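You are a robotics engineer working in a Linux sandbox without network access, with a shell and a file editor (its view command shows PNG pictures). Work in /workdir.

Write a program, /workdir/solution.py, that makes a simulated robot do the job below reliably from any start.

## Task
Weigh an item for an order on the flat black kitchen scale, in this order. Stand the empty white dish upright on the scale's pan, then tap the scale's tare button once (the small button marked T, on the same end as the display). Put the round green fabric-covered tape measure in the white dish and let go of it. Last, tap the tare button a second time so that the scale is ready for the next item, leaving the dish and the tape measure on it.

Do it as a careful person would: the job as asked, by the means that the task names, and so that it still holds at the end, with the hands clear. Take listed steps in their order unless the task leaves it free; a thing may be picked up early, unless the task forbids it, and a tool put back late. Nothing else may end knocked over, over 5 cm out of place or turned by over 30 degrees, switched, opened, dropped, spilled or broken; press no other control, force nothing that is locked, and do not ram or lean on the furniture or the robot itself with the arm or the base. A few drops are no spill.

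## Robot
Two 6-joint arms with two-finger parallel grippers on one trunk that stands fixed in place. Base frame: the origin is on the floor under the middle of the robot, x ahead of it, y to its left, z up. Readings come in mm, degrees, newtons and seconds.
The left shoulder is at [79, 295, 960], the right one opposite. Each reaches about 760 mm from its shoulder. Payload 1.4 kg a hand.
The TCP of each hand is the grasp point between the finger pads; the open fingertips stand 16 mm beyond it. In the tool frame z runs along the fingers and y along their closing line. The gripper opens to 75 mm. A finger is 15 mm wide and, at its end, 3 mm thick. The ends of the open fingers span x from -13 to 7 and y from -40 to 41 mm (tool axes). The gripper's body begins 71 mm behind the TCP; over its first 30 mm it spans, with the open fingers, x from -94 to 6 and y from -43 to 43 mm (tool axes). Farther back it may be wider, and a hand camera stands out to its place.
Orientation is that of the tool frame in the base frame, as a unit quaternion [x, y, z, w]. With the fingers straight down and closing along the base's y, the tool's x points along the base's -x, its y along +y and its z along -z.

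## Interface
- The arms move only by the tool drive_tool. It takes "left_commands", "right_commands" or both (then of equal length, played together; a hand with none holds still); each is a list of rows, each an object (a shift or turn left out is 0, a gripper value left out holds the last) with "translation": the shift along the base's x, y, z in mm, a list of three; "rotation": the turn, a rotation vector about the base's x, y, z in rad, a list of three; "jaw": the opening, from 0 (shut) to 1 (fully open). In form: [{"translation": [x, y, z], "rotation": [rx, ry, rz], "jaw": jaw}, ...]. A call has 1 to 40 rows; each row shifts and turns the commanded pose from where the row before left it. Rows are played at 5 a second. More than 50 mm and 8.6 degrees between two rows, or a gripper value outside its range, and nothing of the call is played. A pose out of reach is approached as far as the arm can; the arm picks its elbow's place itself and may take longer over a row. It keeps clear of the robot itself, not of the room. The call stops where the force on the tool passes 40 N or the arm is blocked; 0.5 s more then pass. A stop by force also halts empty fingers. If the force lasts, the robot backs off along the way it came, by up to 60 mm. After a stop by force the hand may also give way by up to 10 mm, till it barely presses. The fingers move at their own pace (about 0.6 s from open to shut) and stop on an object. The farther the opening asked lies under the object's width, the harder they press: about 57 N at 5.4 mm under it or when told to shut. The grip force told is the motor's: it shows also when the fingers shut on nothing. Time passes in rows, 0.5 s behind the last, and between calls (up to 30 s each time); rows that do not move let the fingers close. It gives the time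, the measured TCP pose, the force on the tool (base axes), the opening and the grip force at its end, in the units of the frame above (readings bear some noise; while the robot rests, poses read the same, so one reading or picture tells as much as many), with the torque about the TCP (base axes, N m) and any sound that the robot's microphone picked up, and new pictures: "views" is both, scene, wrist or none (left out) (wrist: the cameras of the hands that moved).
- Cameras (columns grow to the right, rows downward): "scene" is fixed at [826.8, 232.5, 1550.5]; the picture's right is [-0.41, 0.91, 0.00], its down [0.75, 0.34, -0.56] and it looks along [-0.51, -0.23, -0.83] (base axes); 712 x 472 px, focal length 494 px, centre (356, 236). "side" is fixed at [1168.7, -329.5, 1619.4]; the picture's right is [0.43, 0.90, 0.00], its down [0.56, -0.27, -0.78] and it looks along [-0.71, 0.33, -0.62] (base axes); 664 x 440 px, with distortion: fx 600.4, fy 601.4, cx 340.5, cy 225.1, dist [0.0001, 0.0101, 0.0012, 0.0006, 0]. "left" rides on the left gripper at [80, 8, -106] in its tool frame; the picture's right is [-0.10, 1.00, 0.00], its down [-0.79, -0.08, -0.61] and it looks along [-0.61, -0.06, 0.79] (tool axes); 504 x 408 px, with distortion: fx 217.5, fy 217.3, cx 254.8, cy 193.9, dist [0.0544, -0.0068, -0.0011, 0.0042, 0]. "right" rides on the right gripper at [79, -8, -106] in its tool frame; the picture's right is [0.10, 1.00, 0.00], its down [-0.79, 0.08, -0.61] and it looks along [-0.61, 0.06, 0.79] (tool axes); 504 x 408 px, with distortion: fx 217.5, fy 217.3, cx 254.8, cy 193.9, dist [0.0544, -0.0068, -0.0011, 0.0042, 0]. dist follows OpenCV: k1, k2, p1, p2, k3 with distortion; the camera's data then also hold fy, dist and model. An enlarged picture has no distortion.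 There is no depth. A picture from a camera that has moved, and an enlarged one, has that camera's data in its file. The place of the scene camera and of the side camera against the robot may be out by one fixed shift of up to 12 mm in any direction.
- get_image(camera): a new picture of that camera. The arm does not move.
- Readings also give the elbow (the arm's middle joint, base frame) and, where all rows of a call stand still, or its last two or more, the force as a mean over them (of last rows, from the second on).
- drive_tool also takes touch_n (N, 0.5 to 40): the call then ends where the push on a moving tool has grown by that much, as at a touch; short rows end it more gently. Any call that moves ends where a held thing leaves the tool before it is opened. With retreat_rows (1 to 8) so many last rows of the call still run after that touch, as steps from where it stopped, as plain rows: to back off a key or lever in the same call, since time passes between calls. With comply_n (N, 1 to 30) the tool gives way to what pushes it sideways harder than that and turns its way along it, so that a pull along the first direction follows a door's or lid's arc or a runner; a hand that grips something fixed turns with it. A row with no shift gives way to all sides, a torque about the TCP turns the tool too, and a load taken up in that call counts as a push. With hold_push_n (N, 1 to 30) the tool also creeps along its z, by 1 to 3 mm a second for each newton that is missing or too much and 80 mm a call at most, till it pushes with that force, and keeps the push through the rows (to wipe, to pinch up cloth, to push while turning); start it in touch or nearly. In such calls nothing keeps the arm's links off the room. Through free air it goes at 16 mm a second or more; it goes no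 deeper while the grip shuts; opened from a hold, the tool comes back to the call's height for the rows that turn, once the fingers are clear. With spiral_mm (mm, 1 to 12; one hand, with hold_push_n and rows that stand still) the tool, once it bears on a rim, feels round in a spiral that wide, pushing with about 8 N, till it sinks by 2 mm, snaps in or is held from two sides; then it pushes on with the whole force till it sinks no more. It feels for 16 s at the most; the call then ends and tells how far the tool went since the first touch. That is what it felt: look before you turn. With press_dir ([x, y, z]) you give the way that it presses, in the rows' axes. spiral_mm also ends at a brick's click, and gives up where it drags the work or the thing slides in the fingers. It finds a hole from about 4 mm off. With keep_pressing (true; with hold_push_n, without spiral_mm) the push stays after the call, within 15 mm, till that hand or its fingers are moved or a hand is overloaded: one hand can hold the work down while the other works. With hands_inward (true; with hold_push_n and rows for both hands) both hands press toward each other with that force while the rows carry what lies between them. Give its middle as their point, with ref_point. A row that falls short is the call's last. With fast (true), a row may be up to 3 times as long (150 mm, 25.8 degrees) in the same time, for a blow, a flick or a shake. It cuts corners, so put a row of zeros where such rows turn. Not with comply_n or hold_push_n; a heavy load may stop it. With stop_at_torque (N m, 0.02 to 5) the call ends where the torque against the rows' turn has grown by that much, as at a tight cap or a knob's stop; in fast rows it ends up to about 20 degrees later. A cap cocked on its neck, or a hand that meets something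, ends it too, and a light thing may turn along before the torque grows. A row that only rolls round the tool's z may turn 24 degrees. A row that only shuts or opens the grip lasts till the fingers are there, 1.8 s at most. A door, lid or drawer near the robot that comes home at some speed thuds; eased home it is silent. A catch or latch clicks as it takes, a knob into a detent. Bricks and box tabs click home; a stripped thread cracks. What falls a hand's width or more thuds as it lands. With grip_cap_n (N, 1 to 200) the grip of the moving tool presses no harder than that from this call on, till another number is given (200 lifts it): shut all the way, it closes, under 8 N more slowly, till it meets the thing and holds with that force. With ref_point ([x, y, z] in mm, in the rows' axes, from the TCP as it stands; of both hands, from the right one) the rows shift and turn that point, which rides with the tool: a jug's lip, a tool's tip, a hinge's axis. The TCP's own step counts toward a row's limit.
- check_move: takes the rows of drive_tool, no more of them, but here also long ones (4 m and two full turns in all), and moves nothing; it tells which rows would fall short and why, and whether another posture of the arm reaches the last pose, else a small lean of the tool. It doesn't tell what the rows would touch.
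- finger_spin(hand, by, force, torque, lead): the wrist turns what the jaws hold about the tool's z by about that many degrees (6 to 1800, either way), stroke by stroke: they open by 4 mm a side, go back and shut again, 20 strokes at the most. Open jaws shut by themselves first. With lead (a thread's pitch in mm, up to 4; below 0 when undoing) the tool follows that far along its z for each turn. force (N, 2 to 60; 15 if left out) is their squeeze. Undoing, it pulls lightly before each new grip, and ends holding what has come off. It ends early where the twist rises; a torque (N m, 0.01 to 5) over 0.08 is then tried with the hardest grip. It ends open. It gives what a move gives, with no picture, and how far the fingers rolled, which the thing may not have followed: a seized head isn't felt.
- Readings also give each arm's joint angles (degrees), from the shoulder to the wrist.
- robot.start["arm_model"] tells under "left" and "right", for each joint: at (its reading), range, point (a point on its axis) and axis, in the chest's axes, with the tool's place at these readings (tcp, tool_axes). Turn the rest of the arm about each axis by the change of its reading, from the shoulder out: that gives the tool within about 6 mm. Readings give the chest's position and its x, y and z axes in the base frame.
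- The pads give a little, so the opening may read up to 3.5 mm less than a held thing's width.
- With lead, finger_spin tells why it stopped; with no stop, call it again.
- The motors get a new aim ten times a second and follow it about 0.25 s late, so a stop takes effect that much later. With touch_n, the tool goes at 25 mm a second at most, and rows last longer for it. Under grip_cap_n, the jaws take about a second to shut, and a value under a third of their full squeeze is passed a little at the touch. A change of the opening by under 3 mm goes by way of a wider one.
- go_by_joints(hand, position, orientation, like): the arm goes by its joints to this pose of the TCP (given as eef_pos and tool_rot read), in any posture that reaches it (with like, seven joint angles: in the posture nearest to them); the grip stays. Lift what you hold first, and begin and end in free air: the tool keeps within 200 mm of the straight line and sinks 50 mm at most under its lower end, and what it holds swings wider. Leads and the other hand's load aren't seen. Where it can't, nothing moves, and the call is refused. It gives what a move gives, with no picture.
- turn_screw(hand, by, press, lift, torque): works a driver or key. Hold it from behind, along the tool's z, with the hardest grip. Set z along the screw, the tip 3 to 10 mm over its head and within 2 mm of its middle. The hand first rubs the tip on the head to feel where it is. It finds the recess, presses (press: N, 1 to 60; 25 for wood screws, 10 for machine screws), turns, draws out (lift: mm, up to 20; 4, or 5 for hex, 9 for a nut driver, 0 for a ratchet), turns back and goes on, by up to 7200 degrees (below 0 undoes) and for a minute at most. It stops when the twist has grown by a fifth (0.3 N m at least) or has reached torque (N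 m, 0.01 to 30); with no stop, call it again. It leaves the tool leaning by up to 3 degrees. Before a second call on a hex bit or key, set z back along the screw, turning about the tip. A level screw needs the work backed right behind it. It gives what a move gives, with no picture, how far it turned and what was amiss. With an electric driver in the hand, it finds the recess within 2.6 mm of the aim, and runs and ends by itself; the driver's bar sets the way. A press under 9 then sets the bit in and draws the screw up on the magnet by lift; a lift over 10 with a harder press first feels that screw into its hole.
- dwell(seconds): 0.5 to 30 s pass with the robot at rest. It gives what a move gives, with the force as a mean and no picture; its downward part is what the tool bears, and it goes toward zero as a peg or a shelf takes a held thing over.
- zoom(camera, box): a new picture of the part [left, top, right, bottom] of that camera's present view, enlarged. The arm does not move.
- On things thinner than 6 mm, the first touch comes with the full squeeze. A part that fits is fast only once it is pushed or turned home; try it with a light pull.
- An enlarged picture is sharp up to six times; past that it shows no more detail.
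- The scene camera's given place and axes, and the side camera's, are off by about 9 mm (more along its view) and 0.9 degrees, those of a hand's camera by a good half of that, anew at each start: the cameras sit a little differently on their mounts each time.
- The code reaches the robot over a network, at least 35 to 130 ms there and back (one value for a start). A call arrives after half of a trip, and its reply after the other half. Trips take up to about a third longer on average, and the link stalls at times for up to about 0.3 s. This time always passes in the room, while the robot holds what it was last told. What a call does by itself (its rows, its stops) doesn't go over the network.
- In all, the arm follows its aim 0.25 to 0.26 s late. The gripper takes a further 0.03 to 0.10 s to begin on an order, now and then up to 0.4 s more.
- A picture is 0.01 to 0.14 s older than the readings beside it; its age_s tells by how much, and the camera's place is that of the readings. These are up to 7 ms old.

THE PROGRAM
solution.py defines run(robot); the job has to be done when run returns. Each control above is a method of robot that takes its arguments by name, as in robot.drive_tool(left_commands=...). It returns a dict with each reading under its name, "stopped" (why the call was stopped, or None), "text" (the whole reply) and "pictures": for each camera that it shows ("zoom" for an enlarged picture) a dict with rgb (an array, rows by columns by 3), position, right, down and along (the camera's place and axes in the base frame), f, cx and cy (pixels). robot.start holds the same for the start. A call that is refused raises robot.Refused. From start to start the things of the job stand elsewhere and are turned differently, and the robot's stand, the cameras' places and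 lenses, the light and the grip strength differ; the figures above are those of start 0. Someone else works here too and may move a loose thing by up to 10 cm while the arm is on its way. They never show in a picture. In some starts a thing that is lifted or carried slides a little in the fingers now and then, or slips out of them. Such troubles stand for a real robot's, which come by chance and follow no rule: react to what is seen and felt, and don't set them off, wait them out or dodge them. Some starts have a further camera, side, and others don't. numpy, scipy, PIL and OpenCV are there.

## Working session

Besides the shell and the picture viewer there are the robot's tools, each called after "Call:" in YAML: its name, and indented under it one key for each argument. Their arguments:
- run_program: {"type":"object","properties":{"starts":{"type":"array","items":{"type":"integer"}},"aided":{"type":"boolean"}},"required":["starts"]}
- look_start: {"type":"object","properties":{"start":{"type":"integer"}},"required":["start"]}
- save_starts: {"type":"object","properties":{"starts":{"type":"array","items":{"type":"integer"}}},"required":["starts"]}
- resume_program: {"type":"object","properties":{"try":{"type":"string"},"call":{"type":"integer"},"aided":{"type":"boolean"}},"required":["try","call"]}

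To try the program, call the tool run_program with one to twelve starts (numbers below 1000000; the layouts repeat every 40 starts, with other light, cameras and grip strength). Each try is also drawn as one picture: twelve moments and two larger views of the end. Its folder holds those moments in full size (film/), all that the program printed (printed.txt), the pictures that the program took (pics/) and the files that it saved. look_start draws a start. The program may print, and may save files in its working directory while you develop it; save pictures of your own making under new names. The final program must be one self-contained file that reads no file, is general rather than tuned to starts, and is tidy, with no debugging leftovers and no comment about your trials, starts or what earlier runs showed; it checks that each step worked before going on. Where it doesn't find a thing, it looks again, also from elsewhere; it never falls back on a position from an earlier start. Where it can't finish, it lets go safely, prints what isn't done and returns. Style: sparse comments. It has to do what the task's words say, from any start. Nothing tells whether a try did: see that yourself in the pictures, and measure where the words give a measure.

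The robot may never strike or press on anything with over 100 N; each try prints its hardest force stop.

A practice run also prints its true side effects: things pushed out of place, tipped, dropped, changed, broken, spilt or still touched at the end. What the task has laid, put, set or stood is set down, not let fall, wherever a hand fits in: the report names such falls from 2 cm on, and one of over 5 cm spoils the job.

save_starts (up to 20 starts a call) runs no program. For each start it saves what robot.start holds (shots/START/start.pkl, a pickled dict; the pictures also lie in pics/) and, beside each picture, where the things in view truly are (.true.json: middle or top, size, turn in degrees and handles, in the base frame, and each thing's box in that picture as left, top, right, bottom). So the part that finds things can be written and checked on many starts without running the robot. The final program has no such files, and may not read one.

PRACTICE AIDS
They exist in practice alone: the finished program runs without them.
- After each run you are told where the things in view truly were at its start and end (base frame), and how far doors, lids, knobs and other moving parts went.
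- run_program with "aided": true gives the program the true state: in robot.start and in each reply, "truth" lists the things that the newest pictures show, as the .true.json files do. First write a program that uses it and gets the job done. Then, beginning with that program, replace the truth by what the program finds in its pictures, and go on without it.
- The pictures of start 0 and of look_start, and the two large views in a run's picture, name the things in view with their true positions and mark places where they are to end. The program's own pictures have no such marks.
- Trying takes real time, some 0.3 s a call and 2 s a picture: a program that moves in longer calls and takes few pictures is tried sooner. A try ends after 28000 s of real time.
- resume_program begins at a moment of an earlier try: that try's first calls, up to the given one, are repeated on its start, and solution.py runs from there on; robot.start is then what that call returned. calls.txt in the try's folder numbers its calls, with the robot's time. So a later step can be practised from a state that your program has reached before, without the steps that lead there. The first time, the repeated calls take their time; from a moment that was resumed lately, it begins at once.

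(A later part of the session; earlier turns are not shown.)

View /workdir/tmp/retries2.png

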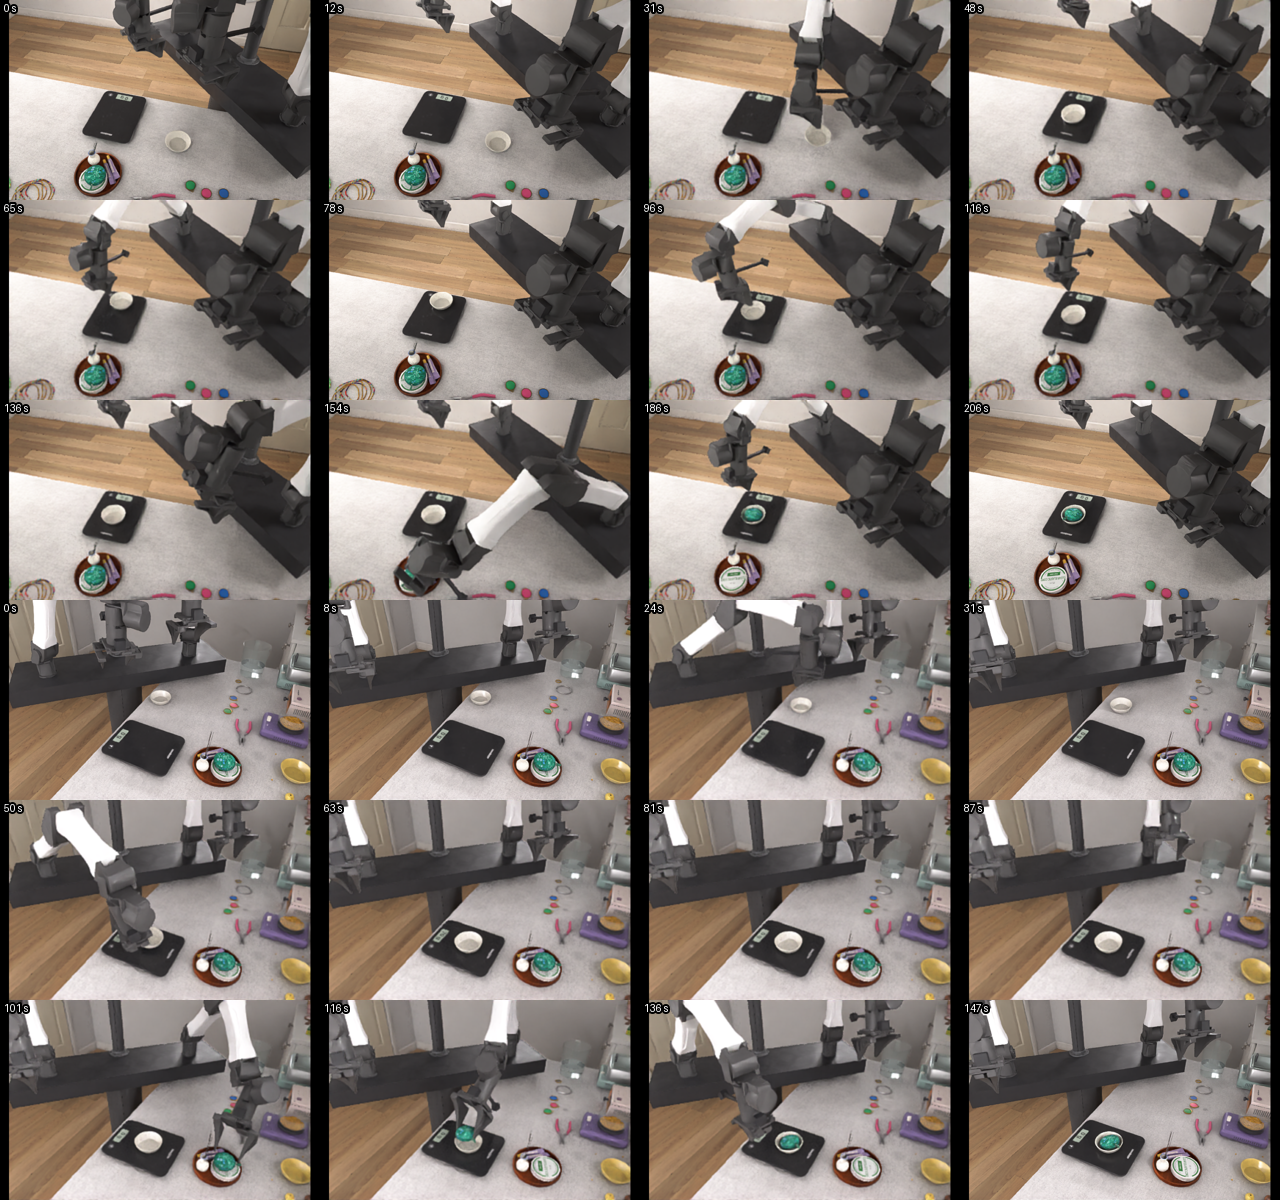

